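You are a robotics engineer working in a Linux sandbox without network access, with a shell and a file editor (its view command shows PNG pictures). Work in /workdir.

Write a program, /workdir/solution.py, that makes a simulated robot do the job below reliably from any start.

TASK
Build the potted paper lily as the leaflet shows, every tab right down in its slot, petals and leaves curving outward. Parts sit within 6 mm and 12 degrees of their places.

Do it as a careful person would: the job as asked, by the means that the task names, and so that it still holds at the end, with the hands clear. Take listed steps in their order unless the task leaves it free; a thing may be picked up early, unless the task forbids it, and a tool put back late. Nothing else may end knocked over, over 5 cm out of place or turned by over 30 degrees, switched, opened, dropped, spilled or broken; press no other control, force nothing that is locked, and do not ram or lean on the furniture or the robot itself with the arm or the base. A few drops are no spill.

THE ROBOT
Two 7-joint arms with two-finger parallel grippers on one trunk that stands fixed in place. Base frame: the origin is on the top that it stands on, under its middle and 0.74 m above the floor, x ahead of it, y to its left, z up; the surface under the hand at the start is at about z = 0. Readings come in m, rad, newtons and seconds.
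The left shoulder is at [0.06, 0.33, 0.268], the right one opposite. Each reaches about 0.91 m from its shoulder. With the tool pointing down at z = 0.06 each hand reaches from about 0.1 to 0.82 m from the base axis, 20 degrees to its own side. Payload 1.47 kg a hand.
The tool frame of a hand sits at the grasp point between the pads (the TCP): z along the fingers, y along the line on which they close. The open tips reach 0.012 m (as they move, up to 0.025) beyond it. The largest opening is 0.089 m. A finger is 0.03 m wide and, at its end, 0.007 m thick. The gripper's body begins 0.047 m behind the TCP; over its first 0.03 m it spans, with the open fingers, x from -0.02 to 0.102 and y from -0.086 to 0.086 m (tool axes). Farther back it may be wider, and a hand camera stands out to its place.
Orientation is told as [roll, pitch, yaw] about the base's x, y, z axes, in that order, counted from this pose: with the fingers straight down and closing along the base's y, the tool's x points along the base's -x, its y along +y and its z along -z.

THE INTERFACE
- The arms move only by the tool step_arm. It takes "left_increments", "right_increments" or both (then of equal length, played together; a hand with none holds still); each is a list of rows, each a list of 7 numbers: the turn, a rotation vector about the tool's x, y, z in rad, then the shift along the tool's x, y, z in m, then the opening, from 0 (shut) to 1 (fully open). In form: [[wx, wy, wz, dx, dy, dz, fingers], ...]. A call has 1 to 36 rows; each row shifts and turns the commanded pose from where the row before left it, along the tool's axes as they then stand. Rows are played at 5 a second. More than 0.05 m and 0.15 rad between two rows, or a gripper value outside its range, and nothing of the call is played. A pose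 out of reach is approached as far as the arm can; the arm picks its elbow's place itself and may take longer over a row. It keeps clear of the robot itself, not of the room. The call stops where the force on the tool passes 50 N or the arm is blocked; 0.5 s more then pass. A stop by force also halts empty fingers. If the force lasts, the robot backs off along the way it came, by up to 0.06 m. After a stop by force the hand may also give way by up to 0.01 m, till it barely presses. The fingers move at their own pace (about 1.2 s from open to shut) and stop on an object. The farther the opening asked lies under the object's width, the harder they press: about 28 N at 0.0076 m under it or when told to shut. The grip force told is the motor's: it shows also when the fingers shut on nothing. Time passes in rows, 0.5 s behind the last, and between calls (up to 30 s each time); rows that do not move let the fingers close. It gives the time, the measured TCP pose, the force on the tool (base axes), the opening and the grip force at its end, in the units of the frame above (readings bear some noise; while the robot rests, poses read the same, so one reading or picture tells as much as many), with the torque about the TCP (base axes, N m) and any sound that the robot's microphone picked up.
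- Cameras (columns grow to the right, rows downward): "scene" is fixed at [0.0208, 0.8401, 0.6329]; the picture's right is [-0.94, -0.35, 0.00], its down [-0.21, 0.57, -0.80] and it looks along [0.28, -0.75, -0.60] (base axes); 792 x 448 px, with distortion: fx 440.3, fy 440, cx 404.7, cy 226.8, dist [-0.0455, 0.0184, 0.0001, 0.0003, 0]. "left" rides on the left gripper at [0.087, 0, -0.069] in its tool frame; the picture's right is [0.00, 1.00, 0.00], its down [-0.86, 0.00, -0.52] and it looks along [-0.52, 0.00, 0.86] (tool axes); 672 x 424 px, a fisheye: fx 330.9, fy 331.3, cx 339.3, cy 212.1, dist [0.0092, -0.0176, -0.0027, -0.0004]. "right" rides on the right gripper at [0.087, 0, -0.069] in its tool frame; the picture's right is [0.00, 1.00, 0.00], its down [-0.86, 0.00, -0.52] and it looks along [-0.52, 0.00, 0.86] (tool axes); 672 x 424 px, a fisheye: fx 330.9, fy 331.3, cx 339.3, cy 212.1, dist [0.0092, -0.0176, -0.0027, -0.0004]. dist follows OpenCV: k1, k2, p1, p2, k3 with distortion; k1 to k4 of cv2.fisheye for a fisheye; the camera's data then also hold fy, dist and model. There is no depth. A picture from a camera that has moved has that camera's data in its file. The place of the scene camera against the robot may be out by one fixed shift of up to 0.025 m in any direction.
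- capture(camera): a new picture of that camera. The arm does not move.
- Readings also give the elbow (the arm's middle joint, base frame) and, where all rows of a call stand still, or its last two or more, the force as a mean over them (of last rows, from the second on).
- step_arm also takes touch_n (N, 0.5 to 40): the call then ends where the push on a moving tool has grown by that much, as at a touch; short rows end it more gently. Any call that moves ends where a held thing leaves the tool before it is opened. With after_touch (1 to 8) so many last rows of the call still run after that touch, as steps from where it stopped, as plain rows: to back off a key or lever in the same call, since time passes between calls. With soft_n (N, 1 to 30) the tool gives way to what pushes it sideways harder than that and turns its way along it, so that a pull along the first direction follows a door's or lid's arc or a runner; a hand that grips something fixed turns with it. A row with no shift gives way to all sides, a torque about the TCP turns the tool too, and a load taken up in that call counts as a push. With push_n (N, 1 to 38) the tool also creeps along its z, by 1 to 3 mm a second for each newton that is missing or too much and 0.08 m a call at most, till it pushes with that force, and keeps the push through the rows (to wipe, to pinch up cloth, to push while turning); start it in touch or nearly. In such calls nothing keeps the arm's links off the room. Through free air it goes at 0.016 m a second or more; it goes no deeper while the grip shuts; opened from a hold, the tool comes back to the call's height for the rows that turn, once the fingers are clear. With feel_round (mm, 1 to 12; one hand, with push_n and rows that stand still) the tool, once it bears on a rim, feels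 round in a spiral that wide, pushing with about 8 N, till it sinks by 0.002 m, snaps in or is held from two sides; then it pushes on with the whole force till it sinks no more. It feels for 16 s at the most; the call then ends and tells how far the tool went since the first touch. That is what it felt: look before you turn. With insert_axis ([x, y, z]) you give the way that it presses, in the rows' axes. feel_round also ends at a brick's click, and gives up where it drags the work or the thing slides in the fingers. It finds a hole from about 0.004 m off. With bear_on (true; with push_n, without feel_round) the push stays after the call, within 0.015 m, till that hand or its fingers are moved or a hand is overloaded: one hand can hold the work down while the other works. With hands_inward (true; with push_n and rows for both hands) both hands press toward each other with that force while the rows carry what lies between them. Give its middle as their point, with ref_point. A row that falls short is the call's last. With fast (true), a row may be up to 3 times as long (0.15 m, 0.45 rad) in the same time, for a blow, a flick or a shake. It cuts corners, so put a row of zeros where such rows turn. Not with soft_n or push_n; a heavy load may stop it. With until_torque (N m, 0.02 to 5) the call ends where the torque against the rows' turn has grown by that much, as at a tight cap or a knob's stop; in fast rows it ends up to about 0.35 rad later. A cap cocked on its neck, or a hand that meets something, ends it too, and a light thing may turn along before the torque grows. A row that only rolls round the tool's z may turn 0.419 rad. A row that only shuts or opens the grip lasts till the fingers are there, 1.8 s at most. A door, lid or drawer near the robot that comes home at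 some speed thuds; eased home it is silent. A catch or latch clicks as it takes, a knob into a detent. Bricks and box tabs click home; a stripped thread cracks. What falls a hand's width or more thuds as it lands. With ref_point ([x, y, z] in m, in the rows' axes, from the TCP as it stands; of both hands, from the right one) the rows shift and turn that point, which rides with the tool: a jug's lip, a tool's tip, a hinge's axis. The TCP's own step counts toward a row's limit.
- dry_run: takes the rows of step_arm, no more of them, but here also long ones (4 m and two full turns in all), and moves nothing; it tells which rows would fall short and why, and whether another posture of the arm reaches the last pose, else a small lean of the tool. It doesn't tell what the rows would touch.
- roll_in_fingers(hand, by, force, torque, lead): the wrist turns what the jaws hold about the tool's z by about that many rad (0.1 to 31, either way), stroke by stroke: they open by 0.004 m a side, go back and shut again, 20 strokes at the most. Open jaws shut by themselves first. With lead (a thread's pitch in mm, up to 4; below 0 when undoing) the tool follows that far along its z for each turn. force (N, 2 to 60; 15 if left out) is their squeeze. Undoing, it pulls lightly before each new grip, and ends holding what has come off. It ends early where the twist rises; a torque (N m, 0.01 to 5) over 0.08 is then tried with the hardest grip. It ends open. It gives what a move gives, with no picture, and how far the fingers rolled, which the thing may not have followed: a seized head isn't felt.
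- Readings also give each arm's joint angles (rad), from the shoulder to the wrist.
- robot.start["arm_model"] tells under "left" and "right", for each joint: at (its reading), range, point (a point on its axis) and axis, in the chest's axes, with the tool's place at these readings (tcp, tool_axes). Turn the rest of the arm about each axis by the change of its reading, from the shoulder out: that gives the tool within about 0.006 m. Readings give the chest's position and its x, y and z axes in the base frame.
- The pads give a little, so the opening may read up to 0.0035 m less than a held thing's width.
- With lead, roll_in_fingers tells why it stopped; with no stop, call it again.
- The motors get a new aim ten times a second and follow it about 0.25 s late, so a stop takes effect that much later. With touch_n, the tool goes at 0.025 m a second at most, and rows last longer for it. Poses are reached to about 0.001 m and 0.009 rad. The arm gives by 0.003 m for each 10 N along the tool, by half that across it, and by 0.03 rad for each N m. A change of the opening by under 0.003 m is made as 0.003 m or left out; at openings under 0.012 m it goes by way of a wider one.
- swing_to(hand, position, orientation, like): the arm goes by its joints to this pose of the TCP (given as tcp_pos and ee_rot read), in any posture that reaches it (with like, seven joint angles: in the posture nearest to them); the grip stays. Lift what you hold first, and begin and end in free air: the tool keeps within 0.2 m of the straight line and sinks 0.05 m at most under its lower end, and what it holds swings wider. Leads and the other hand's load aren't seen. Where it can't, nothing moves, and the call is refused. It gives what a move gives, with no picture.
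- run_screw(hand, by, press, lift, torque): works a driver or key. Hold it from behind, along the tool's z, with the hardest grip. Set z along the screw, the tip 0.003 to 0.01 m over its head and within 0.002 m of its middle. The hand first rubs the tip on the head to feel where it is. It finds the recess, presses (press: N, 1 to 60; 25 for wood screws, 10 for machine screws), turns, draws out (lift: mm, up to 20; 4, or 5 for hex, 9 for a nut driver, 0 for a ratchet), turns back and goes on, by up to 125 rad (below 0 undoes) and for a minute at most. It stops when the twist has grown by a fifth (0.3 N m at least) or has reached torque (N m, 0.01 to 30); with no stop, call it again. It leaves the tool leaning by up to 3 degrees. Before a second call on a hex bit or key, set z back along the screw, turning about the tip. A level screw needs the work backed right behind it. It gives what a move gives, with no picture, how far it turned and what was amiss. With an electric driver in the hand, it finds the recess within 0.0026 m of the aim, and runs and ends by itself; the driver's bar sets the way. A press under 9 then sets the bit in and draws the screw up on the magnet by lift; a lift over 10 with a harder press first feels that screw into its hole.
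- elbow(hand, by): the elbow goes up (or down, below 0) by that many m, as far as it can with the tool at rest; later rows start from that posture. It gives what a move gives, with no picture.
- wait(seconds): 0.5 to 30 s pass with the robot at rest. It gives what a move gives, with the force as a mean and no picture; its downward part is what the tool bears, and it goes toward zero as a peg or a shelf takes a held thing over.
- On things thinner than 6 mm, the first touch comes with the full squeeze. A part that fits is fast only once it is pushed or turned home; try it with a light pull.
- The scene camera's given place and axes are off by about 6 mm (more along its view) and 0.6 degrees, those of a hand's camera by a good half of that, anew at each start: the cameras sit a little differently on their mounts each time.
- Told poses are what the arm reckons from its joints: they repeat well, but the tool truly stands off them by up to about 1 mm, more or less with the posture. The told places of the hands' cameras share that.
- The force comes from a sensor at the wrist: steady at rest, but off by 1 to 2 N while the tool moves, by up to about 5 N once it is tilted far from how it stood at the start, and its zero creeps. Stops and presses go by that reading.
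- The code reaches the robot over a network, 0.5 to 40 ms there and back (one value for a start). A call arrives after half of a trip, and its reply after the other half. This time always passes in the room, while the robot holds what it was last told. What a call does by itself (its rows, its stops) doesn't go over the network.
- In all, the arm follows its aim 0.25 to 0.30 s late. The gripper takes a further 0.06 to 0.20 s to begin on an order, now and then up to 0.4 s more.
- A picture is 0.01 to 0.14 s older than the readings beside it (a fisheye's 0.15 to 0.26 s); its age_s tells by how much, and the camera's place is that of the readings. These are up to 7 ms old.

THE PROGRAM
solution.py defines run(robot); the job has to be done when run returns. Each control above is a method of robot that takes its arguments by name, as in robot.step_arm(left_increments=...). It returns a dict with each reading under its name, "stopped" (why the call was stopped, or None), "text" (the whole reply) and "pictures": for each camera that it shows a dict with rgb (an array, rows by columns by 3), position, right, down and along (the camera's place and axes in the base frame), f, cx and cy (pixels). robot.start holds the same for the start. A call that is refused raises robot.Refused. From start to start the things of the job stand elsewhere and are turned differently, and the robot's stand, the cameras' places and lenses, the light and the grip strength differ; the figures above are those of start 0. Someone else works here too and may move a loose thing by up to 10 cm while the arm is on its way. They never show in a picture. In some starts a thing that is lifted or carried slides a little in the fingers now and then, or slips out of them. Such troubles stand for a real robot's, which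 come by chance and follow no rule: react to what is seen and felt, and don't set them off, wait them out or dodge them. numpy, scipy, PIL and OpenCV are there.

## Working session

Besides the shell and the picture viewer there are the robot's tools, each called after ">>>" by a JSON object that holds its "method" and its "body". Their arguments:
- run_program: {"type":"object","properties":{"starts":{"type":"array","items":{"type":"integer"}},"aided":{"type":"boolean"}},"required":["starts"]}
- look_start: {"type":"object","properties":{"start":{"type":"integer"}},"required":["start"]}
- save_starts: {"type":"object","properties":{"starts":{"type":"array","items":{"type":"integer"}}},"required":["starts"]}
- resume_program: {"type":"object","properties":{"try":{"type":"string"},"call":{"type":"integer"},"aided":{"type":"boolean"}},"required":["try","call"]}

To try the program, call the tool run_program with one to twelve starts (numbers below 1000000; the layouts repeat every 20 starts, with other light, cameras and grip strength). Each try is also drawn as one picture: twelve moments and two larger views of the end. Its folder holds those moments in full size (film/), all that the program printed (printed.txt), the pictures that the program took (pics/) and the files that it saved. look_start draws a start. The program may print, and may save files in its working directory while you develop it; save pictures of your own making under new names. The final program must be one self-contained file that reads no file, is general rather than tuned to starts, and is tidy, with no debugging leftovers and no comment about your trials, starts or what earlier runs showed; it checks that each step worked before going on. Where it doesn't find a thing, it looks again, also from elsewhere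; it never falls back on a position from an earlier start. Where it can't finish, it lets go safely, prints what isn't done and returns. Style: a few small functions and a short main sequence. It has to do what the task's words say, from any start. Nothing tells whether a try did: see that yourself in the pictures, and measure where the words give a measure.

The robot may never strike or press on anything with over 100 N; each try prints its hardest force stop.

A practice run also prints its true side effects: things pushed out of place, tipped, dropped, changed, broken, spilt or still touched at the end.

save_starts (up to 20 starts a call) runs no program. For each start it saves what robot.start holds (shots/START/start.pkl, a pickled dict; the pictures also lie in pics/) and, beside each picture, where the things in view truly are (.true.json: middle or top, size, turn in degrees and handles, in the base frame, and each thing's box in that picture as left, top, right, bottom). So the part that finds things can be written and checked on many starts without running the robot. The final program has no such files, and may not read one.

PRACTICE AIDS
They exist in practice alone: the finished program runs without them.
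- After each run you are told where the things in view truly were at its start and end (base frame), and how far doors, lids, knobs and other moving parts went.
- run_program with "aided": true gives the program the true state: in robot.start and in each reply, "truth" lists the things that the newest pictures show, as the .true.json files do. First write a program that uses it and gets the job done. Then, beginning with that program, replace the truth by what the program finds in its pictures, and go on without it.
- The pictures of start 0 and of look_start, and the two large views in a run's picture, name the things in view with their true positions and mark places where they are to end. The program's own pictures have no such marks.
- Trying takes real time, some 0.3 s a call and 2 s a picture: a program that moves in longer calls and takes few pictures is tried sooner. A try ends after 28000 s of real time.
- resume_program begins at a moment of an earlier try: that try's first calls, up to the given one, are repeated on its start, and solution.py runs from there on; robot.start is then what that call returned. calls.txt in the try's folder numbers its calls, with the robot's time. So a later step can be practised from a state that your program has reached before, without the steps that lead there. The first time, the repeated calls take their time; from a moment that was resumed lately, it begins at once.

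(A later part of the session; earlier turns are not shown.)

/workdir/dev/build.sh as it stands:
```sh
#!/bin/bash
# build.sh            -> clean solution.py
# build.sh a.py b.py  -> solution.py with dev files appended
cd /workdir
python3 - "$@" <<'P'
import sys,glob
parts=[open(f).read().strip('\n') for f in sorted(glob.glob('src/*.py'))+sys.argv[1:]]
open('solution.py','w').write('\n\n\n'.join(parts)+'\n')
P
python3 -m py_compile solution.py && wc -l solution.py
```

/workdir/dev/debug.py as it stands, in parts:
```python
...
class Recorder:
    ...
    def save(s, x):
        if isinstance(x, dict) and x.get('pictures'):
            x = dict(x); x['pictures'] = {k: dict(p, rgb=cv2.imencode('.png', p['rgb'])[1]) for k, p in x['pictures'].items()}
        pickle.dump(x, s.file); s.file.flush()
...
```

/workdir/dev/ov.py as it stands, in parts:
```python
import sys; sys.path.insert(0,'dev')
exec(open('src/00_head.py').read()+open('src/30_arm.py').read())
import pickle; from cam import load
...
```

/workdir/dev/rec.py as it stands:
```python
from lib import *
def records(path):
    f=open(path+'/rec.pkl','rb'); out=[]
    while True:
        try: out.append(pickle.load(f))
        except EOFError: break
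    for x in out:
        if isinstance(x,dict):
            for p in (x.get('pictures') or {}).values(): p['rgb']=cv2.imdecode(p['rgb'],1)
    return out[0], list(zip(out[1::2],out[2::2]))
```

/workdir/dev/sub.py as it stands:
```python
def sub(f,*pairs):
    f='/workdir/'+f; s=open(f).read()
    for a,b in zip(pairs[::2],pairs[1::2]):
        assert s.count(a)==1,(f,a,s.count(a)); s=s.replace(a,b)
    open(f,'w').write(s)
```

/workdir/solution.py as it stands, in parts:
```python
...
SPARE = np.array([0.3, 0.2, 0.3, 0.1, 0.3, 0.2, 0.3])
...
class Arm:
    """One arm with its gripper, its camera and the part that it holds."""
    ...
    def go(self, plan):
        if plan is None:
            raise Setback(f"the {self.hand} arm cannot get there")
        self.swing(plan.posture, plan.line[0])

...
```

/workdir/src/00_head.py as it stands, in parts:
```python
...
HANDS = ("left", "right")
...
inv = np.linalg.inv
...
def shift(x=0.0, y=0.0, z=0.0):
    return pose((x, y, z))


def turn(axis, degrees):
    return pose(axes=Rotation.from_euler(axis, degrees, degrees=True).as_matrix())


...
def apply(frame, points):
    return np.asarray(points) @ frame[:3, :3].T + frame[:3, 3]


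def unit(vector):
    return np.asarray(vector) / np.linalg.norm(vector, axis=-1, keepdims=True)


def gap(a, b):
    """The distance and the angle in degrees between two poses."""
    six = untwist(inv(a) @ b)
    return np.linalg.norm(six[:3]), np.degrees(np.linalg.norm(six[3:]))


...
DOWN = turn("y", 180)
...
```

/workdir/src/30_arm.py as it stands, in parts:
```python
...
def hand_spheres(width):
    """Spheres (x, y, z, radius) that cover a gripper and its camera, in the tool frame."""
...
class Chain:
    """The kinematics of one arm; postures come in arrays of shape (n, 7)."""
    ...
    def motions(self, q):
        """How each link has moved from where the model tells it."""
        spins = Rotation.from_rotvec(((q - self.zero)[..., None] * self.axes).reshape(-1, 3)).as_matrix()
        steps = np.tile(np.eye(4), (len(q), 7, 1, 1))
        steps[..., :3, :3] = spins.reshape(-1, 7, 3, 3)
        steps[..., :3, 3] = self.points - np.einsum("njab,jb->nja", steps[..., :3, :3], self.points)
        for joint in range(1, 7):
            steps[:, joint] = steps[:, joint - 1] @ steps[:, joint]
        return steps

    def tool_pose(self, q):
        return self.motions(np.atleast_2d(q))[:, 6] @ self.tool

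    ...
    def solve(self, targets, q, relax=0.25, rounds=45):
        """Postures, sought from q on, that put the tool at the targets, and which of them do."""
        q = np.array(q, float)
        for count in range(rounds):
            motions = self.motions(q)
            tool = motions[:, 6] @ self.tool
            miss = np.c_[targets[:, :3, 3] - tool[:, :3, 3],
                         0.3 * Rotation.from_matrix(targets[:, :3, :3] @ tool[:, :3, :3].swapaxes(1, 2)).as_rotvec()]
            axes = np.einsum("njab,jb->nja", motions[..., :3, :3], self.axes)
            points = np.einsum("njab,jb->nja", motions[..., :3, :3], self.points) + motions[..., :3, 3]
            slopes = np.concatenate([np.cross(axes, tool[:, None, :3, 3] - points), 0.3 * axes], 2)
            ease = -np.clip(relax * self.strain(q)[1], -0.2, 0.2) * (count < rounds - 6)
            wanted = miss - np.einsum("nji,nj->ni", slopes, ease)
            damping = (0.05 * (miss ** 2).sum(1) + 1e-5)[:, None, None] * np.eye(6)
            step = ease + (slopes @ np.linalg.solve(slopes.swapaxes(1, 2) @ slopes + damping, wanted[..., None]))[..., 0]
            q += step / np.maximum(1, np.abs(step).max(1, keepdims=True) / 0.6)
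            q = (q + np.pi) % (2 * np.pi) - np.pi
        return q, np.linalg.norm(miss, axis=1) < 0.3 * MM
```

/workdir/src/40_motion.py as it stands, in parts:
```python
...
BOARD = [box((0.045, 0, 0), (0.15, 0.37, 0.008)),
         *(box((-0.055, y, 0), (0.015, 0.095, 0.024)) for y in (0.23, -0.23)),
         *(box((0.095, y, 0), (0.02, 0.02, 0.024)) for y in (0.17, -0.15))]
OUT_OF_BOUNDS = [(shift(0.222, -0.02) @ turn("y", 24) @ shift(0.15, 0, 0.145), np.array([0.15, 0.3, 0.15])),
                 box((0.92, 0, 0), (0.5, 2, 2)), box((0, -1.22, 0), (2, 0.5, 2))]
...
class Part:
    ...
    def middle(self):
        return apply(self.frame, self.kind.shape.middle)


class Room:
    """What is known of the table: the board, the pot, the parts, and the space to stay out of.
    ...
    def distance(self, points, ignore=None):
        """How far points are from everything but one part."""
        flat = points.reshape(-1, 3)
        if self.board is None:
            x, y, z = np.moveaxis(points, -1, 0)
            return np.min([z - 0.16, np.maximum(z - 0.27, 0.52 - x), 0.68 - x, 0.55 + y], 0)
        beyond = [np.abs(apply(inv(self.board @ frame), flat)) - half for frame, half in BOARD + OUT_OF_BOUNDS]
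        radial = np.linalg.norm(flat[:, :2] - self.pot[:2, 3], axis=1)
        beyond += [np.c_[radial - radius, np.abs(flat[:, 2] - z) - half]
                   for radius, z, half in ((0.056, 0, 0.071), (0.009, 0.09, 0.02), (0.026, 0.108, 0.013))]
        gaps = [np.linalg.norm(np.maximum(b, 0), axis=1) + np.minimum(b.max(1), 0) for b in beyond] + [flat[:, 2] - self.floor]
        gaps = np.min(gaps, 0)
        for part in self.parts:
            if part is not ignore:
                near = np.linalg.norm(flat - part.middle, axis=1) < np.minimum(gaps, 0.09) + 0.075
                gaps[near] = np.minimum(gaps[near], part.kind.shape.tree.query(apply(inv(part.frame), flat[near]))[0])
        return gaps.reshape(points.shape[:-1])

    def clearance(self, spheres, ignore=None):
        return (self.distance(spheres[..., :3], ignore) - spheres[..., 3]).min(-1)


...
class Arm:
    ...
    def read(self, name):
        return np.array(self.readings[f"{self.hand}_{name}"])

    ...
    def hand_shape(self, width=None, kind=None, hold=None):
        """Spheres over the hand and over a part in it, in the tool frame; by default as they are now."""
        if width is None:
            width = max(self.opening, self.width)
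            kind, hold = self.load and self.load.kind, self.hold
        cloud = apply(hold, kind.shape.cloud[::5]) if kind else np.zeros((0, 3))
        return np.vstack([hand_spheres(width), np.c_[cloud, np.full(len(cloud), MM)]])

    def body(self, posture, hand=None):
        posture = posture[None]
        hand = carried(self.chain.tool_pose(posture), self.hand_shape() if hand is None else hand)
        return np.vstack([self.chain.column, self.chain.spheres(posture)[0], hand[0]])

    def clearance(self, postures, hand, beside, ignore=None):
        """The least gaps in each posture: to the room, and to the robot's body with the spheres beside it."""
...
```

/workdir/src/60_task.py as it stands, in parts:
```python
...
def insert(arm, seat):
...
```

```bash
cd /workdir && python3 - <<'E'
import sys,re; sys.path.insert(0,'dev')
from sub import sub
s=open('src/40_motion.py').read()
a=s.index('        flat = points.reshape(-1, 3)\n        if self.board'); b=s.index('    def clearance(self, spheres')
s=s[:a]+'''        flat = x, y, z = np.vstack([*points.reshape(-1, 3).T])
        if self.board is None:
            return np.min([z - 0.16, np.maximum(z - 0.27, 0.52 - x), 0.68 - x, 0.55 + y], 0).reshape(points.shape[:-1])
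        boxes = [(inv(self.board @ frame), half) for frame, half in BOARD + OUT_OF_BOUNDS]
        beyond = [np.abs(into[:3, :3] @ flat + into[:3, 3:]) - half[:, None] for into, half in boxes]
        radial = np.hypot(x - self.pot[0, 3], y - self.pot[1, 3])
        beyond += [np.array([radial - radius, np.abs(z - height) - half])
                   for radius, height, half in ((0.056, 0, 0.071), (0.009, 0.09, 0.02), (0.026, 0.108, 0.013))]
        gaps = np.min([z - self.floor, *(np.linalg.norm(np.maximum(b, 0), axis=0) + np.minimum(b.max(0), 0)
                                         for b in beyond)], 0)
        for part in self.parts:
            near = np.linalg.norm(flat - part.middle[:, None], axis=0) < np.minimum(gaps, 0.09) + 0.065
            if part is not ignore and near.any():
                gaps[near] = np.minimum(gaps[near], part.kind.shape.tree.query(apply(inv(part.frame), flat.T[near]))[0])
        return gaps.reshape(points.shape[:-1])

'''+s[b:]
open('src/40_motion.py','w').write(s)
sub('src/30_arm.py','''            axes = np.einsum("njab,jb->nja", motions[..., :3, :3], self.axes)
            points = np.einsum("njab,jb->nja", motions[..., :3, :3], self.points) + motions[..., :3, 3]
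''','''            axes = (motions[..., :3, :3] @ self.axes[..., None])[..., 0]
            points = (motions[..., :3, :3] @ self.points[..., None])[..., 0] + motions[..., :3, 3]
''','''self.points - np.einsum("njab,jb->nja", steps[..., :3, :3], self.points)''','''self.points - (steps[..., :3, :3] @ self.points[..., None])[..., 0]''')
E
cat > dev/all.sh <<'E'
#!/bin/bash
# dev/all.sh [starts]: the fake robot on two CPUs
cd /workdir; export OMP_NUM_THREADS=1
rm -f /tmp/fake_*.txt
for k in ${@:-$(seq 0 19)}; do echo $k; done | xargs -P2 -I{} sh -c 'timeout 400 python3 dev/fake.py {} > /tmp/fake_{}.txt 2>&1'
for k in ${@:-$(seq 0 19)}; do grep -v "is built" /tmp/fake_$k.txt | cut -c1-200 | head -14 | tr '\n' '|'; echo; done
E
chmod +x dev/all.sh; dev/all.sh
```

```text
== start 0|   swings 94 travel 32.0 time 48|
== start 1|petal at 180 degrees: the petal has to be laid elsewhere|   laid [ 0.19 -0.01  0.03] [-0.21 -0.97  0.09]|petal at 300 degrees: the petal has to be laid elsewhere|   laid [0.18 0.01 0.03] [ 0.07 -0.96  0.26]|petal at 300 degrees: the petal has to be laid elsewhere|   laid [ 0.16 -0.    0.03] [ 0.08 -0.97  0.23]|   swings 100 travel 37.1 time 64|
== start 2|stamen bunch: the stamen bunch has to be laid elsewhere|   laid [ 0.41 -0.01  0.02] [-0.3   0.95  0.12]|   swings 99 travel 32.9 time 89|
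== start 3|   swings 102 travel 34.8 time 72|
== start 4|petal at 60 degrees: the petal has to be laid elsewhere|   laid [0.38 0.02 0.03] [-0.44  0.79  0.43]|   swings 101 travel 33.2 time 78|
== start 5|   swings 69 travel 25.8 time 20|
== start 6|   swings 95 travel 32.0 time 46|
== start 7|petal at 240 degrees: the petal has to be laid elsewhere|   laid [ 0.19 -0.04  0.03] [-0.04  0.96  0.28]|   swings 97 travel 34.7 time 47|
== start 8|petal at 240 degrees: the left hand cannot get at the petal|petal at 240 degrees: the petal has to be laid elsewhere|   laid [0.45 0.05 0.03] [-0.03 -0.99  0.1 ]|   swings 89 travel 32.6 time 72|
== start 9|petal at 300 degrees: the left hand cannot get at the petal|petal at 300 degrees: the petal has to be laid elsewhere|   laid [ 0.44 -0.02  0.03] [ 0.2  -0.97  0.12]|   swings 101 travel 34.7 time 38|
== start 10|   swings 80 travel 27.0 time 31|
== start 11|   swings 96 travel 34.3 time 46|
== start 12|   swings 94 travel 33.7 time 56|
== start 13|petal at 120 degrees: the petal has to be laid elsewhere|   laid [0.18 0.01 0.04] [ 0.88  0.45 -0.16]|   swings 115 travel 39.4 time 88|
== start 14|petal at 240 degrees: the petal has to be laid elsewhere|   laid [0.15 0.01 0.03] [ 0.38  0.89 -0.26]|   swings 98 travel 33.1 time 55|
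== start 15|petal at 120 degrees: the petal has to be laid elsewhere|   laid [0.42 0.02 0.03] [-0.01  0.97  0.23]|   swings 100 travel 33.4 time 40|
== start 16|stamen bunch: the stamen bunch has to be laid elsewhere|   laid [ 0.17 -0.02  0.04] [-0.4   0.85 -0.33]|   swings 90 travel 32.2 time 33|
== start 17|petal at 180 degrees: the left hand cannot set the petal at 180 degrees as it holds it|   laid [0.42 0.01 0.07] [0.24 0.5  0.84]|   swings 100 travel 33.9 time 42|
== start 18|   swings 88 travel 32.9 time 55|
== start 19|petal at 120 degrees: the left hand cannot get at the petal|petal at 240 degrees: the petal has to be laid elsewhere|   laid [ 0.44 -0.01  0.03] [ 0.9  -0.37 -0.24]|   swings 96 travel 35.3 time 56|
```

```bash
cd /workdir && dev/build.sh dev/debug.py
```

```text
1450 solution.py
```

>>> {"method": "run_program", "body": {"starts": [5,0,11,18], "aided": true}}

```text
start 5: the program ran to its end; ended at 979 s after 632 calls; force stops 0; side effects: none; picture: runs/012_start5/film.png
truly, at the start (base frame, m): leaf spray middle [0.41, -0.166, 0.035], turned -90.0 degrees; stamen bunch middle [0.376, 0.159, 0.019], turned -4.0 degrees; lily petal middle [0.3, 0.185, 0.048], turned 0.0 degrees; lily petal middle [0.3, 0.255, 0.048], turned 0.0 degrees; lily petal middle [0.3, 0.325, 0.048], turned 0.0 degrees; lily petal middle [0.174, -0.136, 0.012], turned 12.0 degrees; lily petal middle [0.3, -0.205, 0.048], turned 0.0 degrees; lily petal middle [0.3, -0.275, 0.048], turned 0.0 degrees; lily pot middle [0.315, 0.025, 0.065], turned -90.0 degrees; lily project board middle [0.36, 0.025, 0.012], turned -90.0 degrees; lily leaflet middle [0.639, 0.015, 0.133], turned -93.0 degrees
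truly, at the end (base frame, m): leaf spray middle [0.315, -0.053, 0.076], turned -90.0 degrees; stamen bunch middle [0.316, 0.025, 0.157], turned 136.0 degrees; lily petal middle [0.315, -0.034, 0.145], turned -90.0 degrees; lily petal middle [0.366, -0.004, 0.145], turned -30.0 degrees; lily petal middle [0.264, 0.054, 0.145], turned 150.0 degrees; lily petal middle [0.264, -0.004, 0.145], turned -150.0 degrees; lily petal middle [0.315, 0.084, 0.145], turned 90.0 degrees; lily petal middle [0.366, 0.055, 0.145], turned 30.0 degrees
stamen bunch: the stamen bunch is not where it should be
petal at 0 degrees: the petal at 0 degrees does not sit right
petal at 0 degrees: the petal is not where it should be
petal at 240 degrees: the petal is not where it should be
The lily is built.
real 1166

start 0: the program ran to its end; ended at 684 s after 448 calls; force stops 0; side effects: none; picture: runs/012_start0/film.png
truly, at the start (base frame, m): leaf spray middle [0.41, -0.116, 0.035], turned -90.0 degrees; stamen bunch middle [0.475, 0.177, 0.019], turned 124.0 degrees; lily petal middle [0.178, 0.166, 0.01], turned -7.0 degrees; lily petal middle [0.3, 0.305, 0.048], turned 0.0 degrees; lily petal middle [0.254, 0.471, 0.008], turned -115.0 degrees; lily petal middle [0.198, -0.087, 0.016], turned -7.0 degrees; lily petal middle [0.3, -0.155, 0.048], turned 0.0 degrees; lily petal middle [0.146, -0.2, 0.008], turned -5.0 degrees; lily leaflet middle [0.635, 0.075, 0.133], turned -90.0 degrees; lily pot middle [0.315, 0.075, 0.065], turned -90.0 degrees; lily project board middle [0.36, 0.075, 0.012], turned -90.0 degrees
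truly, at the end (base frame, m): leaf spray middle [0.315, -0.003, 0.076], turned -90.0 degrees; stamen bunch middle [0.315, 0.075, 0.157], turned 135.0 degrees; lily petal middle [0.366, 0.105, 0.145], turned 30.0 degrees; lily petal middle [0.266, 0.047, 0.147], turned -150.0 degrees; lily petal middle [0.366, 0.046, 0.145], turned -30.0 degrees; lily petal middle [0.315, 0.134, 0.145], turned 90.0 degrees; lily petal middle [0.264, 0.104, 0.145], turned 150.0 degrees; lily petal middle [0.315, 0.019, 0.147], turned -90.0 degrees
The lily is built.
real 897

start 11: the program ran to its end; ended at 738 s after 464 calls; force stops 0; side effects: none; picture: runs/012_start11/film.png
truly, at the start (base frame, m): leaf spray middle [0.41, -0.166, 0.035], turned -90.0 degrees; stamen bunch middle [0.488, -0.06, 0.019], turned -89.0 degrees; lily petal middle [0.19, 0.065, 0.015], turned 0.0 degrees; lily petal middle [0.3, 0.255, 0.048], turned 0.0 degrees; lily petal middle [0.219, 0.433, 0.032], turned -115.0 degrees; lily petal middle [0.203, -0.061, 0.019], turned -7.0 degrees; lily petal middle [0.3, -0.205, 0.048], turned 0.0 degrees; lily petal middle [0.212, -0.304, 0.008], turned -32.0 degrees; lily pot middle [0.315, 0.025, 0.065], turned -90.0 degrees; lily project board middle [0.36, 0.025, 0.012], turned -90.0 degrees; lily leaflet middle [0.644, -0.016, 0.133], turned -92.0 degrees
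truly, at the end (base frame, m): leaf spray middle [0.315, -0.053, 0.076], turned -90.0 degrees; stamen bunch middle [0.315, 0.025, 0.157], turned 136.0 degrees; lily petal middle [0.315, 0.084, 0.145], turned 90.0 degrees; lily petal middle [0.366, -0.004, 0.145], turned -30.0 degrees; lily petal middle [0.264, -0.005, 0.145], turned -150.0 degrees; lily petal middle [0.264, 0.055, 0.145], turned 150.0 degrees; lily petal middle [0.366, 0.054, 0.145], turned 30.0 degrees; lily petal middle [0.315, -0.033, 0.145], turned -90.0 degrees
The lily is built.
real 962

start 18: the program ran to its end; ended at 616 s after 409 calls; force stops 0; side effects: lily petal is still touched; picture: runs/012_start18/film.png
truly, at the start (base frame, m): leaf spray middle [0.41, -0.416, 0.035], turned -90.0 degrees; stamen bunch middle [0.427, -0.153, 0.019], turned 112.0 degrees; lily petal middle [0.157, -0.082, 0.008], turned -101.0 degrees; lily petal middle [0.3, 0.005, 0.048], turned 0.0 degrees; lily petal middle [0.216, 0.212, 0.008], turned -80.0 degrees; lily petal middle [0.3, -0.385, 0.048], turned 0.0 degrees; lily petal middle [0.3, -0.455, 0.048], turned 0.0 degrees; lily petal middle [0.148, -0.489, 0.008], turned -28.0 degrees; lily pot middle [0.315, -0.225, 0.065], turned -90.0 degrees; lily project board middle [0.36, -0.225, 0.012], turned -90.0 degrees; lily leaflet middle [0.636, -0.315, 0.133], turned -92.0 degrees
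truly, at the end (base frame, m): leaf spray middle [0.315, -0.303, 0.076], turned -90.0 degrees; stamen bunch middle [0.315, -0.225, 0.157], turned -29.0 degrees; lily petal middle [0.366, -0.254, 0.145], turned -30.0 degrees; lily petal middle [0.264, -0.196, 0.145], turned 150.0 degrees; lily petal middle [0.366, -0.195, 0.145], turned 30.0 degrees; lily petal middle [0.315, -0.283, 0.145], turned -90.0 degrees; lily petal middle [0.315, -0.166, 0.145], turned 90.0 degrees; lily petal middle [0.452, -0.574, 0.743], turned 56.0 degrees
petal at 300 degrees: the right arm is refused every way
Giving up: the right arm is refused every way
Not done: petal at 300 degrees
real 815
```

```bash
cd /workdir && grep -n -E "SETBACK|REFUSED" runs/012_start18/log.txt | head -5; grep -n -m1 -B14 -A6 REFUSED runs/012_start18/log.txt | cut -c1-200; for k in 0 5 11; do echo $k; grep -E "SETBACK|   seat" runs/012_start$k/log.txt | cut -c1-150; done
```

```text
172:131 swing_to REFUSED it found no way there; nothing moved
173:!! SETBACK swing_to was refused: it found no way there; nothing moved
546:392 swing_to REFUSED it found no way there; nothing moved
547:!! SETBACK swing_to was refused: it found no way there; nothing moved
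549:394 swing_to REFUSED it found no way there; nothing moved
158-122 184.7 step_ l [ 298.4 -215.   153.1] q [ 1.01  0.4   0.43  2.21 -2.09  1.12  2.56] F [0.8, 1.0, -0.9] w 0.0235 0.0  
159-123 186.5 step_ l [ 269.3 -198.4  159.7] q [ 1.04  0.33  0.47  2.29 -2.03  1.15  2.56] F [1.0, 1.3, -0.8] w 0.0235 0.0  
160-125 capture left
161-126 188.7 swing l [ 253.  -211.1  193.7] q [ 1.05  0.27  0.5   2.25 -1.94  1.13  2.47] F [0.9, 1.1, -1.1] w 0.0235 0.0 dq 0.010 
162-127 191.2 swing l [ 222.2 -104.4  361.4] q [ 1.11 -0.49  0.31  2.45 -1.09  0.71  0.92] F [0.6, 0.9, -0.7] w 0.0235 0.0 dq 0.011 
163-128 192.6 swing l [ 244.4 -191.5  204.4] q [ 1.08  0.1   0.37  2.28 -1.65  0.78  1.52] F [0.5, 1.0, -0.7] w 0.0235 0.0 dq 0.042 
164-130 capture left
165-   refit 6 stamen bunch shares [0.793 0.762] truth (array([-0.5,  0.5,  0. ]), np.float64(0.1)) moved [0.136 0.906 0.61 ] [0.186 0.303 0.3  ] 
166-   seat stamen bunch [-0.218 -0.892  0.542] [ -0.063   0.115 150.524]
167-costs petal at 0 degrees [[1000.     0.7    0.4 1000.     0.5    0.5]
168- [   0.7    1.2    0.8    0.5    0.4    1.4]] [[14.2 13.2  0.7  7.3 14.3  6.4]
169- [ 2.2  1.2  0.5  6.5 16.9  9. ]] [[1000.    13.2    0.7    7.3   14.3    6.5]
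170- [1000.     1.2    0.5    6.5   16.9    9. ]]
171-chosen [ 0.291 -0.385  0.065] right right True
172:131 swing_to REFUSED it found no way there; nothing moved
173-!! SETBACK swing_to was refused: it found no way there; nothing moved
174-132 207.4 swing l [355.7 -25.5 297.2] q [ 0.64 -0.18  0.71  2.47 -1.52  1.26  1.49] F [1.2, 1.3, -2.0] w 0.0235 0.0 dq 0.005 
175-133 209.8 swing l [444.8 414.2 339.1] q [ 0.04 -0.32  0.2   2.25 -0.83  1.42  1.1 ] F [0.8, 0.1, -1.5] w 0.0235 0.0 dq 0.008 
176-134 211.3 swing l [239.7 619.6 379.9] q [-0.57 -0.48 -0.32  2.03 -0.14  1.57  0.71] F [0.3, -0.3, 0.1] w 0.0235 0.1 dq 0.005 
177-135 212.7 step_ r [ 240.1 -619.8  379.5] q [-0.65 -0.47 -0.26  2.03 -0.12  1.56  0.68] F [0.0, 0.0, 0.2] w 0.0468 0.1  
178-136 214.5 swing r [ 334.7 -463.6  289.6] q [-0.76 -0.63  0.21  2.41  0.17  1.34  1.62] F [0.0, 0.2, 0.2] w 0.0468 0.1 dq 0.018 
0
   seat leaf spray [-0.321  0.727 -0.165] [0.555 3.581 0.229]
   seat stamen bunch [-0.29  -0.014  0.531] [ -0.231   0.237 134.459]
   seat petal at 0 degrees [-0.144  0.743  0.288] [ 0.087 -0.208  0.282]
   seat petal at 120 degrees [0.06  0.337 0.146] [-0.475  3.72  -0.436]
   seat petal at 240 degrees [0.816 0.299 0.814] [-0.387  4.445 -0.429]
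   seat petal at 60 degrees [1.176 0.126 0.482] [-0.319  3.951 -0.354]
   seat petal at 180 degrees [ 0.895 -0.446 -0.178] [-0.889  3.522 -1.075]
   seat petal at 300 degrees [-0.597  1.405  0.199] [0.714 0.006 0.109]
5
   seat leaf spray [-0.694  0.683  0.294] [ 0.234  4.529 -0.049]
!! SETBACK the stamen bunch is not where it should be
   seat stamen bunch [-1.124 -0.388 -0.379] [   0.677    0.118 -104.881]
   seat petal at 0 degrees [ 3.246 -0.287 -3.426] [-1.253 -0.533 -0.935]
!! SETBACK the petal at 0 degrees does not sit right
!! SETBACK the petal is not where it should be
   seat petal at 0 degrees [-0.199  0.398  0.898] [-0.273  4.516 -0.292]
   seat petal at 120 degrees [ 1.59   0.036 -0.746] [-0.291  3.211 -0.342]
!! SETBACK the petal is not where it should be
   seat petal at 240 degrees [ 0.504  0.457 -0.091] [-0.131  3.993 -0.017]
   seat petal at 60 degrees [0.249 0.16  0.145] [-0.278  4.107 -0.287]
   seat petal at 180 degrees [ 1.114 -0.144  0.016] [-0.01   3.557 -0.391]
   seat petal at 300 degrees [-0.111  0.22   0.287] [-0.164  4.212 -0.383]
11
   seat leaf spray [-0.123 -0.138  0.188] [ 0.357  3.653 -0.111]
   seat stamen bunch [-0.704 -2.591 -0.675] [ -0.284  -0.067 -44.647]
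   seat petal at 0 degrees [ 0.774 -0.167  0.904] [ 0.02   3.91  -0.024]
   seat petal at 120 degrees [ 1.396 -0.437  0.186] [-0.565  3.407 -0.729]
   seat petal at 240 degrees [-0.365 -1.754  1.14 ] [-0.742  5.059  0.17 ]
   seat petal at 60 degrees [ 0.646 -0.527  0.581] [-0.371  4.279 -0.275]
   seat petal at 180 degrees [ 0.973 -0.81   0.358] [-0.923  4.258 -0.649]
!! SETBACK swing_to was refused: it found no way there; nothing moved
   seat petal at 300 degrees [0.541 0.777 1.011] [ 0.373  4.534 -0.029]
```

View /workdir/runs/012_start0/film.png

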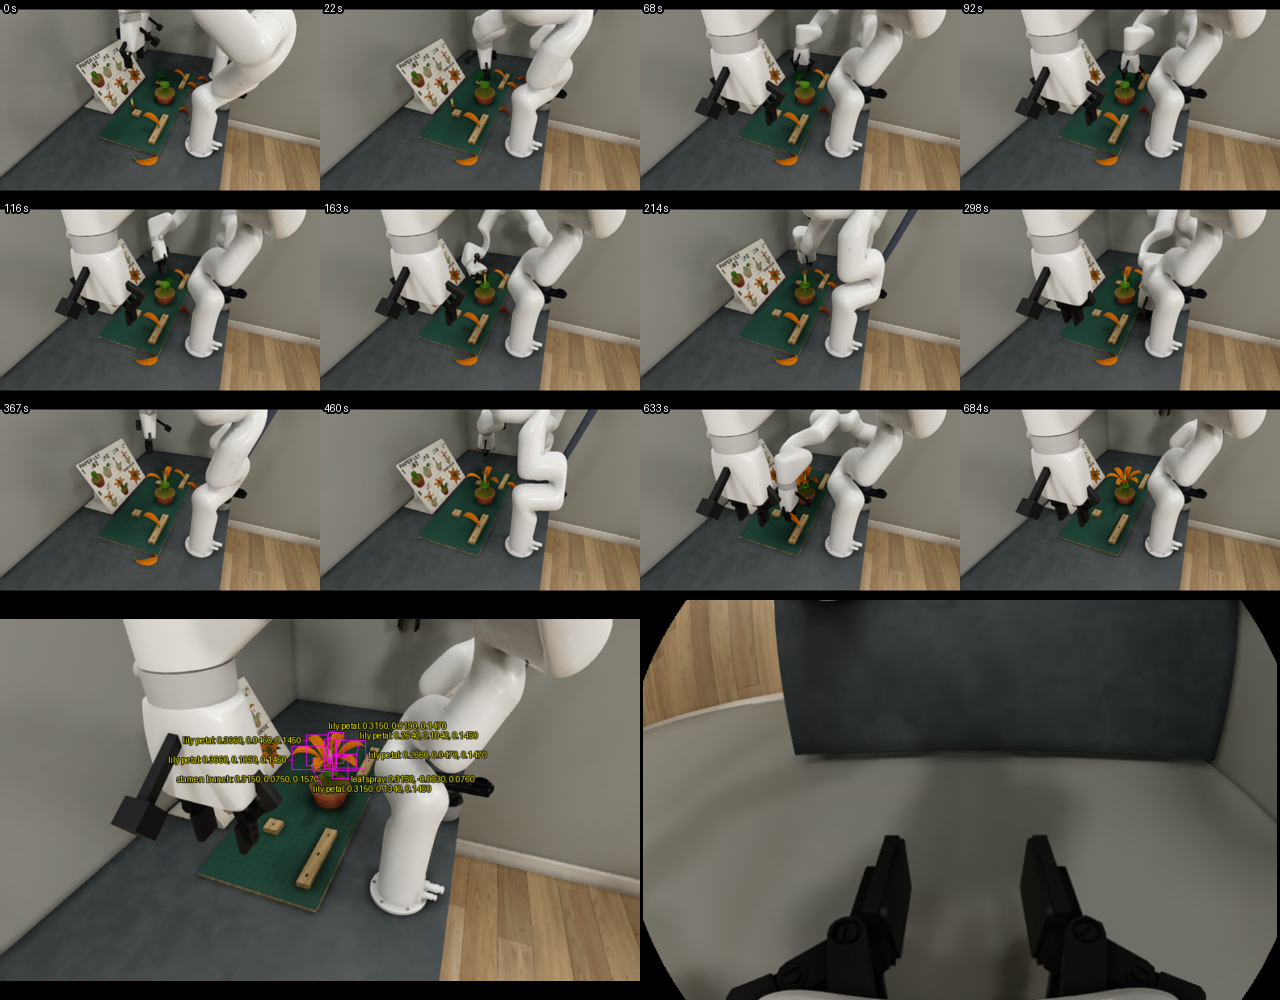

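```bash
cd /workdir && sed -n 528,560p runs/012_start18/log.txt | grep -v SETBACK | cut -c1-170; cat > dev/t10.py <<'E'
from rec import *
import glob
for d in sys.argv[1:]:
    s,R=records(d); rd=dict(s); room=Room(); n=0
    class F: start=s
    arms=L,Rr=[Arm(F,rd,room,h) for h in HANDS]; L.other,Rr.other=Rr,L
    for i,((name,kw),r) in enumerate(R):
        if isinstance(r,str):
            h=kw['hand']; a=arms[HANDS.index(h)]; c=a.chain; q0=a.posture; q1=np.array(kw['like']); Q=np.linspace(q0,q1,12); T=c.tool_pose(Q)[:,:3,3]
            g=a.clearance(Q,hand_spheres(a.width),a.other.body(a.other.posture))[:,1]
            print(i+1,h,q0.round(2),q1.round(2),T[0].round(2),T[-1].round(2),'sink %.3f dev %.3f'%(min(T[0,2],T[-1,2])-T[:,2].min(),np.linalg.norm(np.cross(T-T[0],unit(T[-1]-T[0])),axis=1).max()),'body',(g[[0,g.argmin(),-1]]*1000).round())
            n+=1
            if n>7: break
        else: rd.update(r)
E
cd dev; python3 t10.py ../runs/012_start18 ../runs/012_start11 ../runs/009_start0
```

```text
   seat petal at 180 degrees [ 0.752 -1.363  1.235] [-0.789  3.83  -0.473]
costs petal at 300 degrees [[1.2]
 [1.9]] [[14.2]
 [16.9]] [[14.2]
 [16.9]]
chosen [ 0.132 -0.499  0.013] left right False
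380 589.3 step_ r [ 357.3 -204.8  236.3] q [ 0.27 -0.24  0.05  2.24  0.11  1.46  0.29] F [0.0, 0.6, 0.4] w 0.0123 0.0  
381 591.4 swing r [ 546.9 -387.   285.7] q [ 0.41 -0.4  -0.55  2.52  1.3   0.29  1.18] F [1.5, 0.2, 1.9] w 0.0123 0.1 dq 0.008 
382 593.5 swing r [ 138.5 -453.4   82.8] q [ 0.53 -0.51 -1.14  2.79  2.52 -0.87  2.02] F [0.6, 0.1, 0.3] w 0.0123 0.0 dq 0.058 
384 capture right
   refit 30 petal shares [0.799] truth (array([-0.5,  1. , -0.3]), np.float64(-1.8)) moved [-1.483  0.056 -0.205] [-0.352  0.489  0.539] 
385 596.2 step_ r [ 135.4 -451.    74.4] q [ 0.53 -0.5  -1.15  2.82  2.5  -0.83  2.02] F [0.3, 0.2, 0.6] w 0.0176 0.1  
386 597.1 step_ r [ 133.5 -450.8   59.4] q [ 0.59 -0.44 -1.23  2.83  2.49 -0.75  2.03] F [0.0, 0.4, 0.3] w 0.0176 0.1  
387 600.1 step_ r [ 129.5 -447.5   29.9] q [ 0.81 -0.34 -1.46  2.86  2.46 -0.6   2.05] F [0.3, 0.4, 0.7] w 0.0176 0.0  
388 601.5 step_ r [ 129.6 -447.5   29.9] q [ 0.81 -0.34 -1.46  2.85  2.46 -0.6   2.05] F [0.1, 0.3, 0.7] w 0.0056 20.0  
389 603.8 step_ r [ 130.4 -447.8   47.5] q [ 0.63 -0.39 -1.28  2.85  2.49 -0.68  2.02] F [0.2, 0.3, 0.3] w 0.0056 19.8  
390 604.5 step_ r [ 129.9 -447.6   59.8] q [ 0.55 -0.44 -1.19  2.85  2.5  -0.74  2.02] F [0.2, 0.1, 0.0] w 0.0056 19.7  
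391 608.0 swing r [ 469.9 -477.4  268.1] q [ 1.07 -0.56 -0.99  2.24  2.15 -0.76  1.51] F [0.8, 0.8, 1.1] w 0.0056 20.3 dq 0.039 
392 swing_to REFUSED it found no way there; nothing moved
393 609.5 swing r [ 394.8 -499.5  453.5] q [ 1.04 -0.72 -0.73  1.78  2.33 -1.32  1.19] F [1.0, 0.4, 0.8] w 0.0056 19.9 dq 0.044 
394 swing_to REFUSED it found no way there; nothing moved
395 611.1 swing r [ 426.2 -667.8  561.2] q [ 0.53 -0.65 -0.63  1.96  1.75 -0.67  0.84] F [0.7, -0.4, 2.7] w 0.0056 20.1 dq 0.032 
396 swing_to REFUSED it found no way there; nothing moved
397 swing_to REFUSED it found no way there; nothing moved
398 swing_to REFUSED it found no way there; nothing moved
399 612.9 swing r [ 417.6 -662.2  576.2] q [ 0.52 -0.66 -0.61  1.91  1.82 -0.71  0.76] F [0.6, 0.2, 2.4] w 0.0056 19.9 dq 0.025 
400 swing_to REFUSED it found no way there; nothing moved
131 left [ 1.08  0.1   0.37  2.27 -1.65  0.78  1.52] [ 1.1  -0.08  0.41  2.2  -1.34  0.82  1.19] [ 0.24 -0.19  0.2 ] [ 0.21 -0.2   0.31] sink 0.000 dev 0.004 body [44. 44. 46.]
392 right [ 1.07 -0.56 -0.99  2.24  2.15 -0.76  1.51] [ 0.82 -0.33 -0.44  2.3   1.43 -0.06  1.66] [ 0.47 -0.48  0.27] [ 0.59 -0.22  0.39] sink 0.000 dev 0.063 body [159. 159. 179.]
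394 right [ 1.04 -0.72 -0.73  1.78  2.33 -1.32  1.19] [ 0.81 -0.41 -0.31  2.07  1.52 -0.34  1.5 ] [ 0.39 -0.5   0.45] [ 0.58 -0.25  0.57] sink 0.000 dev 0.072 body [133. 133. 175.]
396 right [ 0.53 -0.65 -0.63  1.96  1.75 -0.67  0.84] [ 0.08 -0.63 -0.56  2.15  1.1  -0.06  0.53] [ 0.43 -0.67  0.56] [ 0.43 -0.69  0.6 ] sink 0.000 dev 0.005 body [172. 172. 202.]
397 right [ 0.53 -0.65 -0.63  1.96  1.75 -0.67  0.84] [ 0.22 -0.57 -0.4   2.25  1.05  0.1   0.78] [ 0.43 -0.67  0.56] [ 0.54 -0.5   0.54] sink 0.000 dev 0.047 body [172. 172. 201.]
398 right [ 0.53 -0.65 -0.63  1.96  1.75 -0.67  0.84] [ 0.56 -0.22 -0.25  2.1   1.   -0.02  0.91] [ 0.43 -0.67  0.56] [ 0.64 -0.22  0.5 ] sink 0.000 dev 0.085 body [172. 172. 198.]
400 right [ 0.52 -0.66 -0.61  1.91  1.82 -0.71  0.76] [ 0.56 -0.23 -0.24  2.07  1.04 -0.04  0.87] [ 0.42 -0.66  0.58] [ 0.64 -0.22  0.52] sink 0.000 dev 0.086 body [170. 170. 198.]
401 right [ 0.52 -0.66 -0.61  1.91  1.82 -0.71  0.76] [ 0.1  -0.73 -0.79  1.92  1.36  0.45  0.67] [ 0.42 -0.66  0.58] [ 0.35 -0.73  0.7 ] sink 0.000 dev 0.034 body [170. 170. 202.]
431 right [-0.47 -0.41 -0.19  2.78  1.46  1.9  -0.44] [-0.61 -0.99 -0.2   2.87  1.5   1.97  0.08] [ 0.37 -0.25  0.37] [ 0.29 -0.23  0.47] sink 0.000 dev 0.012 body [98. 73. 73.]
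133 right [-0.07 -0.93  0.08  2.81 -1.52 -0.32 -0.87] [-0.31 -0.79  0.21  2.75 -2.47 -1.22 -0.08] [ 0.41 -0.18  0.39] [ 0.19 -0.19  0.23] sink 0.000 dev 0.048 body [93. 18. 18.]
212 right [-0.44  0.63  2.26  2.59  2.29 -0.87 -1.99] [-0.21  0.37  1.45  2.23  1.91  0.35 -0.51] [ 0.11 -0.04  0.17] [0.22 0.22 0.24] sink 0.008 dev 0.051 body [51. 37. 84.]
214 right [-0.15  0.53  1.68  2.12  1.67 -0.3  -2.06] [ 0.06  0.4   1.19  1.89  1.25  0.16 -2.18] [0.25 0.22 0.28] [0.35 0.28 0.34] sink 0.000 dev 0.010 body [ 97.  97. 122.]
215 right [-0.15  0.53  1.68  2.12  1.67 -0.3  -2.06] [-0.09 -0.19  0.85  2.24  0.84  0.69 -1.82] [0.25 0.22 0.28] [0.39 0.08 0.26] sink 0.011 dev 0.047 body [ 97.  97. 175.]
```

```bash
cd /workdir/dev && cat > t13.py <<'E'
from rec import *
import glob
rows=[]
def jac(c,q):
    m=c.motions(q[None])[0]; t=(m[6]@c.tool)[:3,3]; ax=(m[:,:3,:3]@c.axes[...,None])[...,0]; p=(m[:,:3,:3]@c.points[...,None])[...,0]+m[:,:3,3]
    return np.c_[np.cross(ax,t-p),.3*ax].T
for d in glob.glob('../runs/01[2-9]_*')+glob.glob('../runs/009*'):
    s,R=records(d); rd=dict(s); C={h:Chain(s,h) for h in HANDS}
    for i,((name,kw),r) in enumerate(R):
        if name=='swing_to':
            h=kw['hand']; q0=np.array(rd[h+'_joint angles']); q1=np.array(kw['like']); bad=isinstance(r,str)
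            T=C[h].tool_pose(np.array([q0,q1]))
            rows.append(np.r_[bad,q0,q1,kw['orientation'],np.linalg.svd(jac(C[h],q1))[1][-1],gap(*T),T[:,2,2],0 if bad else r['clock']-rd['clock']])
        if not isinstance(r,str): rd.update(r)
A=np.array(rows); np.save('/tmp/hops.npy',A); B=A[A[:,0]==1]; G=A[A[:,0]==0]; print(len(B),len(G))
np.set_printoptions(precision=2,suppress=True,linewidth=200)
print(B[:20,8:]); print('sv pct',np.percentile(G[:,18],[0,1,5,25,50])); print('accepted with |q6|<.5'); print(G[np.abs(G[:,13])<.5][:14,8:])
E
python3 t13.py
```

```text
18 650
[[-0.61 -0.99 -0.2   2.87  1.5   1.97  0.08 -1.79 -0.33  2.9   0.1   0.13  2.34  0.23  0.2   0.  ]
 [ 1.1  -0.08  0.41  2.2  -1.34  0.82  1.19 -0.86  0.74  1.56  0.11  0.11  0.67 -0.49 -0.48  0.  ]
 [ 0.82 -0.33 -0.44  2.3   1.43 -0.06  1.66  0.16 -1.15  0.23  0.02  0.31 69.8  -0.79 -0.41  0.  ]
 [ 0.81 -0.41 -0.31  2.07  1.52 -0.34  1.5  -0.36 -1.44  0.55  0.02  0.33 72.51 -0.79 -0.12  0.  ]
 [ 0.08 -0.63 -0.56  2.15  1.1  -0.06  0.53 -1.55 -0.37  1.12  0.04  0.05 60.46 -0.2  -0.02  0.  ]
 [ 0.22 -0.57 -0.4   2.25  1.05  0.1   0.78 -1.37 -0.48  1.48  0.05  0.21 67.38 -0.2  -0.17  0.  ]
 [ 0.56 -0.22 -0.25  2.1   1.   -0.02  0.91 -1.25 -0.38  1.76  0.02  0.5  86.17 -0.2  -0.3   0.  ]
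 [ 0.56 -0.23 -0.24  2.07  1.04 -0.04  0.87 -1.29 -0.37  1.77  0.02  0.5  85.69 -0.2  -0.26  0.  ]
 [ 0.1  -0.73 -0.79  1.92  1.36  0.45  0.67 -2.   -0.8   1.7   0.08  0.16 47.52 -0.2   0.29  0.  ]
 [ 0.61 -0.19 -0.27  1.99  1.07 -0.06  0.83 -1.35 -0.36  1.8   0.02  0.5  85.25 -0.2  -0.21  0.  ]
 [-0.01 -0.52 -0.47  1.88  0.88  0.41  0.68 -1.54 -0.2   1.47  0.09  0.12 77.24 -0.2  -0.03  0.  ]
 [ 0.04 -0.5  -0.48  1.79  0.92  0.36  0.61 -1.64 -0.15  1.47  0.08  0.13 78.88 -0.21  0.07  0.  ]
 [ 0.41 -0.41 -0.58  1.4   1.35 -0.22  0.44 -2.14 -0.52  1.37  0.01  0.17 58.84 -0.2   0.47  0.  ]
 [ 0.23  0.05 -0.07  0.9   1.24  0.01  1.18 -2.39 -0.65  2.33  0.03  0.41 67.27 -0.2   0.58  0.  ]
 [-0.31 -0.79  0.21  2.75 -2.47 -1.22 -0.08  0.47  0.05 -0.32  0.13  0.27 62.24 -0.29 -0.89  0.  ]
 [-0.21  0.37  1.45  2.23  1.91  0.35 -0.51 -1.16 -0.4  -3.09  0.06  0.3  99.05 -0.95 -0.37  0.  ]
 [ 0.06  0.4   1.19  1.89  1.25  0.16 -2.18  0.77  0.97 -0.7   0.05  0.13 31.79 -0.56 -0.41  0.  ]
 [-0.09 -0.19  0.85  2.24  0.84  0.69 -1.82  0.37  0.5  -1.02  0.09  0.2  39.53 -0.56 -0.82  0.  ]]
sv pct [0.01 0.04 0.08 0.12 0.13]
accepted with |q6|<.5
[[  1.11   0.45   0.24   2.04   0.24   0.29  -0.54   0.05   0.41   1.52   0.08   0.04  27.73  -0.9   -0.92   1.8 ]
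 [  0.9    0.28   0.21   1.8    0.8    0.38  -0.76   0.36   0.79   2.11   0.07   0.29  34.09  -0.88  -0.66   2.5 ]
 [  0.93   0.38   0.21   1.77   0.     0.45   2.05  -0.46  -0.32   2.26   0.09   0.37 164.91  -0.98  -0.85   3.5 ]
 [  0.79   0.13   0.15   2.27   0.83   0.44   2.2   -0.26  -0.49  -1.1    0.08   0.15  32.86  -0.97  -0.85   1.3 ]
 [  0.42  -0.4   -0.55   2.52   1.29   0.28   1.18  -0.35  -0.96   0.79   0.05   0.27 149.45  -0.95  -0.54   2.1 ]
 [ -0.1   -0.93   0.09   2.81  -1.53  -0.34  -0.86   1.16  -0.75  -0.99   0.02   0.15  37.05  -0.62  -0.29   1.8 ]
 [  0.28  -0.04   1.11   2.55   1.23   0.23  -1.38  -0.09   0.55  -1.56   0.05   0.28  42.51  -0.96  -0.85   2.4 ]
 [ -0.14   0.54   1.68   2.1    1.7   -0.32  -2.1   -0.07   0.98  -1.71   0.02   0.31  40.36  -0.95  -0.56   4.1 ]
 [  0.11   0.18   1.13   2.19   1.51   0.25  -1.5   -0.51   0.84  -2.11   0.05   0.05  17.35  -0.56  -0.59   2.7 ]]
```

```bash
cd /workdir && cat > dev/e7.py <<'E'
def _run(robot):
    room, readings = Room(), dict(robot.start)
    arms = left, right = [Arm(robot, readings, room, hand) for hand in HANDS]
    left.other, right.other = right, left
    g = np.random.default_rng(int(abs(readings['left_tcp_pos'][0] * 1e4 + readings['right_tcp_pos'][1] * 1e5)))
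    room.distance = lambda p, ignore=None: np.min([p[..., 2] - 0.15, np.maximum(p[..., 2] - 0.29, 0.46 - p[..., 0]), 0.64 - p[..., 0], 0.5 + p[..., 1]], 0)
    plan = right.plan([shift(0.24, -0.36, 0.45) @ turn('z', a) @ DOWN for a in range(90, 271, 45)], beside=left.chain.column)
    with contextlib.suppress(Setback): right.go(plan)
    arm = left; n = 0
    while n < 260:
        q0 = arm.posture; mid = np.array([0, -.3, 0, 2.1, 0, .5, 0])
        q1 = q0 + g.uniform(.2, 1) * (g.normal(0, (.4, .4, .5, .4, .9, .8, .9)) + (mid - q0) * (.5, .5, .4, .5, .15, .3, .2))
        if (np.minimum(q1 - arm.chain.low, arm.chain.high - q1) < SPARE).any(): continue
        c = arm.clearance(np.linspace(q0, q1, 14), arm.hand_shape(), arm.other.body(arm.other.posture))
        if (c[2:] < np.minimum(c[0] - .002, .03)).any() or c[-1].min() < .03: continue
        n += 1
        try: arm.hop(q1, None)
        except Refusal:
            for q in (q1, q1 + g.normal(0, .03, 7)):
                try: arm.hop(q, None); break
                except Refusal: pass
        except Setback: return
E
dev/build.sh dev/debug.py dev/e7.py
```

```text
1474 solution.py
```

>>> {"method": "run_program", "body": {"starts": [0,5,8,11], "aided": true}}

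```text
start 0: the program ran to its end; ended at 446 s after 270 calls; force stops 0; side effects: none; picture: runs/013_start0/film.png
truly, at the start (base frame, m): leaf spray middle [0.41, -0.116, 0.035], turned -90.0 degrees; stamen bunch middle [0.475, 0.177, 0.019], turned 124.0 degrees; lily petal middle [0.178, 0.166, 0.01], turned -7.0 degrees; lily petal middle [0.3, 0.305, 0.048], turned 0.0 degrees; lily petal middle [0.254, 0.471, 0.008], turned -115.0 degrees; lily petal middle [0.198, -0.087, 0.016], turned -7.0 degrees; lily petal middle [0.3, -0.155, 0.048], turned 0.0 degrees; lily petal middle [0.146, -0.2, 0.008], turned -5.0 degrees; lily leaflet middle [0.635, 0.075, 0.133], turned -90.0 degrees; lily pot middle [0.315, 0.075, 0.065], turned -90.0 degrees; lily project board middle [0.36, 0.075, 0.012], turned -90.0 degrees
truly, at the end (base frame, m): leaf spray middle [0.41, -0.116, 0.035], turned -90.0 degrees; stamen bunch middle [0.475, 0.177, 0.019], turned 124.0 degrees; lily petal middle [0.178, 0.166, 0.01], turned -7.0 degrees; lily petal middle [0.3, 0.305, 0.048], turned 0.0 degrees; lily petal middle [0.254, 0.471, 0.008], turned -115.0 degrees; lily petal middle [0.198, -0.087, 0.016], turned -7.0 degrees; lily petal middle [0.3, -0.155, 0.048], turned 0.0 degrees; lily petal middle [0.146, -0.2, 0.008], turned -5.0 degrees
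real 346

start 5: the program ran to its end; ended at 478 s after 262 calls; force stops 0; side effects: none; picture: runs/013_start5/film.png
truly, at the start (base frame, m): leaf spray middle [0.41, -0.166, 0.035], turned -90.0 degrees; stamen bunch middle [0.376, 0.159, 0.019], turned -4.0 degrees; lily petal middle [0.3, 0.185, 0.048], turned 0.0 degrees; lily petal middle [0.3, 0.255, 0.048], turned 0.0 degrees; lily petal middle [0.3, 0.325, 0.048], turned 0.0 degrees; lily petal middle [0.174, -0.136, 0.012], turned 12.0 degrees; lily petal middle [0.3, -0.205, 0.048], turned 0.0 degrees; lily petal middle [0.3, -0.275, 0.048], turned 0.0 degrees; lily pot middle [0.315, 0.025, 0.065], turned -90.0 degrees; lily project board middle [0.36, 0.025, 0.012], turned -90.0 degrees; lily leaflet middle [0.639, 0.015, 0.133], turned -93.0 degrees
truly, at the end (base frame, m): leaf spray middle [0.41, -0.166, 0.035], turned -90.0 degrees; stamen bunch middle [0.376, 0.159, 0.019], turned -4.0 degrees; lily petal middle [0.3, 0.185, 0.048], turned 0.0 degrees; lily petal middle [0.3, 0.255, 0.048], turned 0.0 degrees; lily petal middle [0.3, 0.325, 0.048], turned 0.0 degrees; lily petal middle [0.174, -0.136, 0.012], turned 12.0 degrees; lily petal middle [0.3, -0.205, 0.048], turned 0.0 degrees; lily petal middle [0.3, -0.275, 0.048], turned 0.0 degrees
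real 359

start 8: the program ran to its end; ended at 457 s after 267 calls; force stops 0; side effects: none; picture: runs/013_start8/film.png
truly, at the start (base frame, m): leaf spray middle [0.41, -0.166, 0.035], turned -90.0 degrees; stamen bunch middle [0.374, 0.129, 0.019], turned 39.0 degrees; lily petal middle [0.3, 0.185, 0.048], turned 0.0 degrees; lily petal middle [0.3, 0.255, 0.048], turned 0.0 degrees; lily petal middle [0.3, 0.325, 0.048], turned 0.0 degrees; lily petal middle [0.3, -0.135, 0.048], turned 0.0 degrees; lily petal middle [0.3, -0.205, 0.048], turned 0.0 degrees; lily petal middle [0.239, -0.381, 0.032], turned 28.0 degrees; lily leaflet middle [0.64, -0.01, 0.133], turned -88.0 degrees; lily pot middle [0.315, 0.025, 0.065], turned -90.0 degrees; lily project board middle [0.36, 0.025, 0.012], turned -90.0 degrees
truly, at the end (base frame, m): leaf spray middle [0.41, -0.166, 0.035], turned -90.0 degrees; stamen bunch middle [0.374, 0.129, 0.019], turned 39.0 degrees; lily petal middle [0.3, 0.185, 0.048], turned 0.0 degrees; lily petal middle [0.3, 0.255, 0.048], turned 0.0 degrees; lily petal middle [0.3, 0.325, 0.048], turned 0.0 degrees; lily petal middle [0.3, -0.135, 0.048], turned 0.0 degrees; lily petal middle [0.3, -0.205, 0.048], turned 0.0 degrees; lily petal middle [0.239, -0.381, 0.032], turned 28.0 degrees
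real 354

start 11: the program ran to its end; ended at 470 s after 273 calls; force stops 0; side effects: none; picture: runs/013_start11/film.png
truly, at the start (base frame, m): leaf spray middle [0.41, -0.166, 0.035], turned -90.0 degrees; stamen bunch middle [0.488, -0.06, 0.019], turned -89.0 degrees; lily petal middle [0.19, 0.065, 0.015], turned 0.0 degrees; lily petal middle [0.3, 0.255, 0.048], turned 0.0 degrees; lily petal middle [0.219, 0.433, 0.032], turned -115.0 degrees; lily petal middle [0.203, -0.061, 0.019], turned -7.0 degrees; lily petal middle [0.3, -0.205, 0.048], turned 0.0 degrees; lily petal middle [0.212, -0.304, 0.008], turned -32.0 degrees; lily pot middle [0.315, 0.025, 0.065], turned -90.0 degrees; lily project board middle [0.36, 0.025, 0.012], turned -90.0 degrees; lily leaflet middle [0.644, -0.016, 0.133], turned -92.0 degrees
truly, at the end (base frame, m): leaf spray middle [0.41, -0.166, 0.035], turned -90.0 degrees; stamen bunch middle [0.488, -0.06, 0.019], turned -89.0 degrees; lily petal middle [0.19, 0.065, 0.015], turned 0.0 degrees; lily petal middle [0.3, 0.255, 0.048], turned 0.0 degrees; lily petal middle [0.219, 0.433, 0.032], turned -115.0 degrees; lily petal middle [0.203, -0.061, 0.019], turned -7.0 degrees; lily petal middle [0.3, -0.205, 0.048], turned 0.0 degrees; lily petal middle [0.212, -0.304, 0.008], turned -32.0 degrees
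real 359
```

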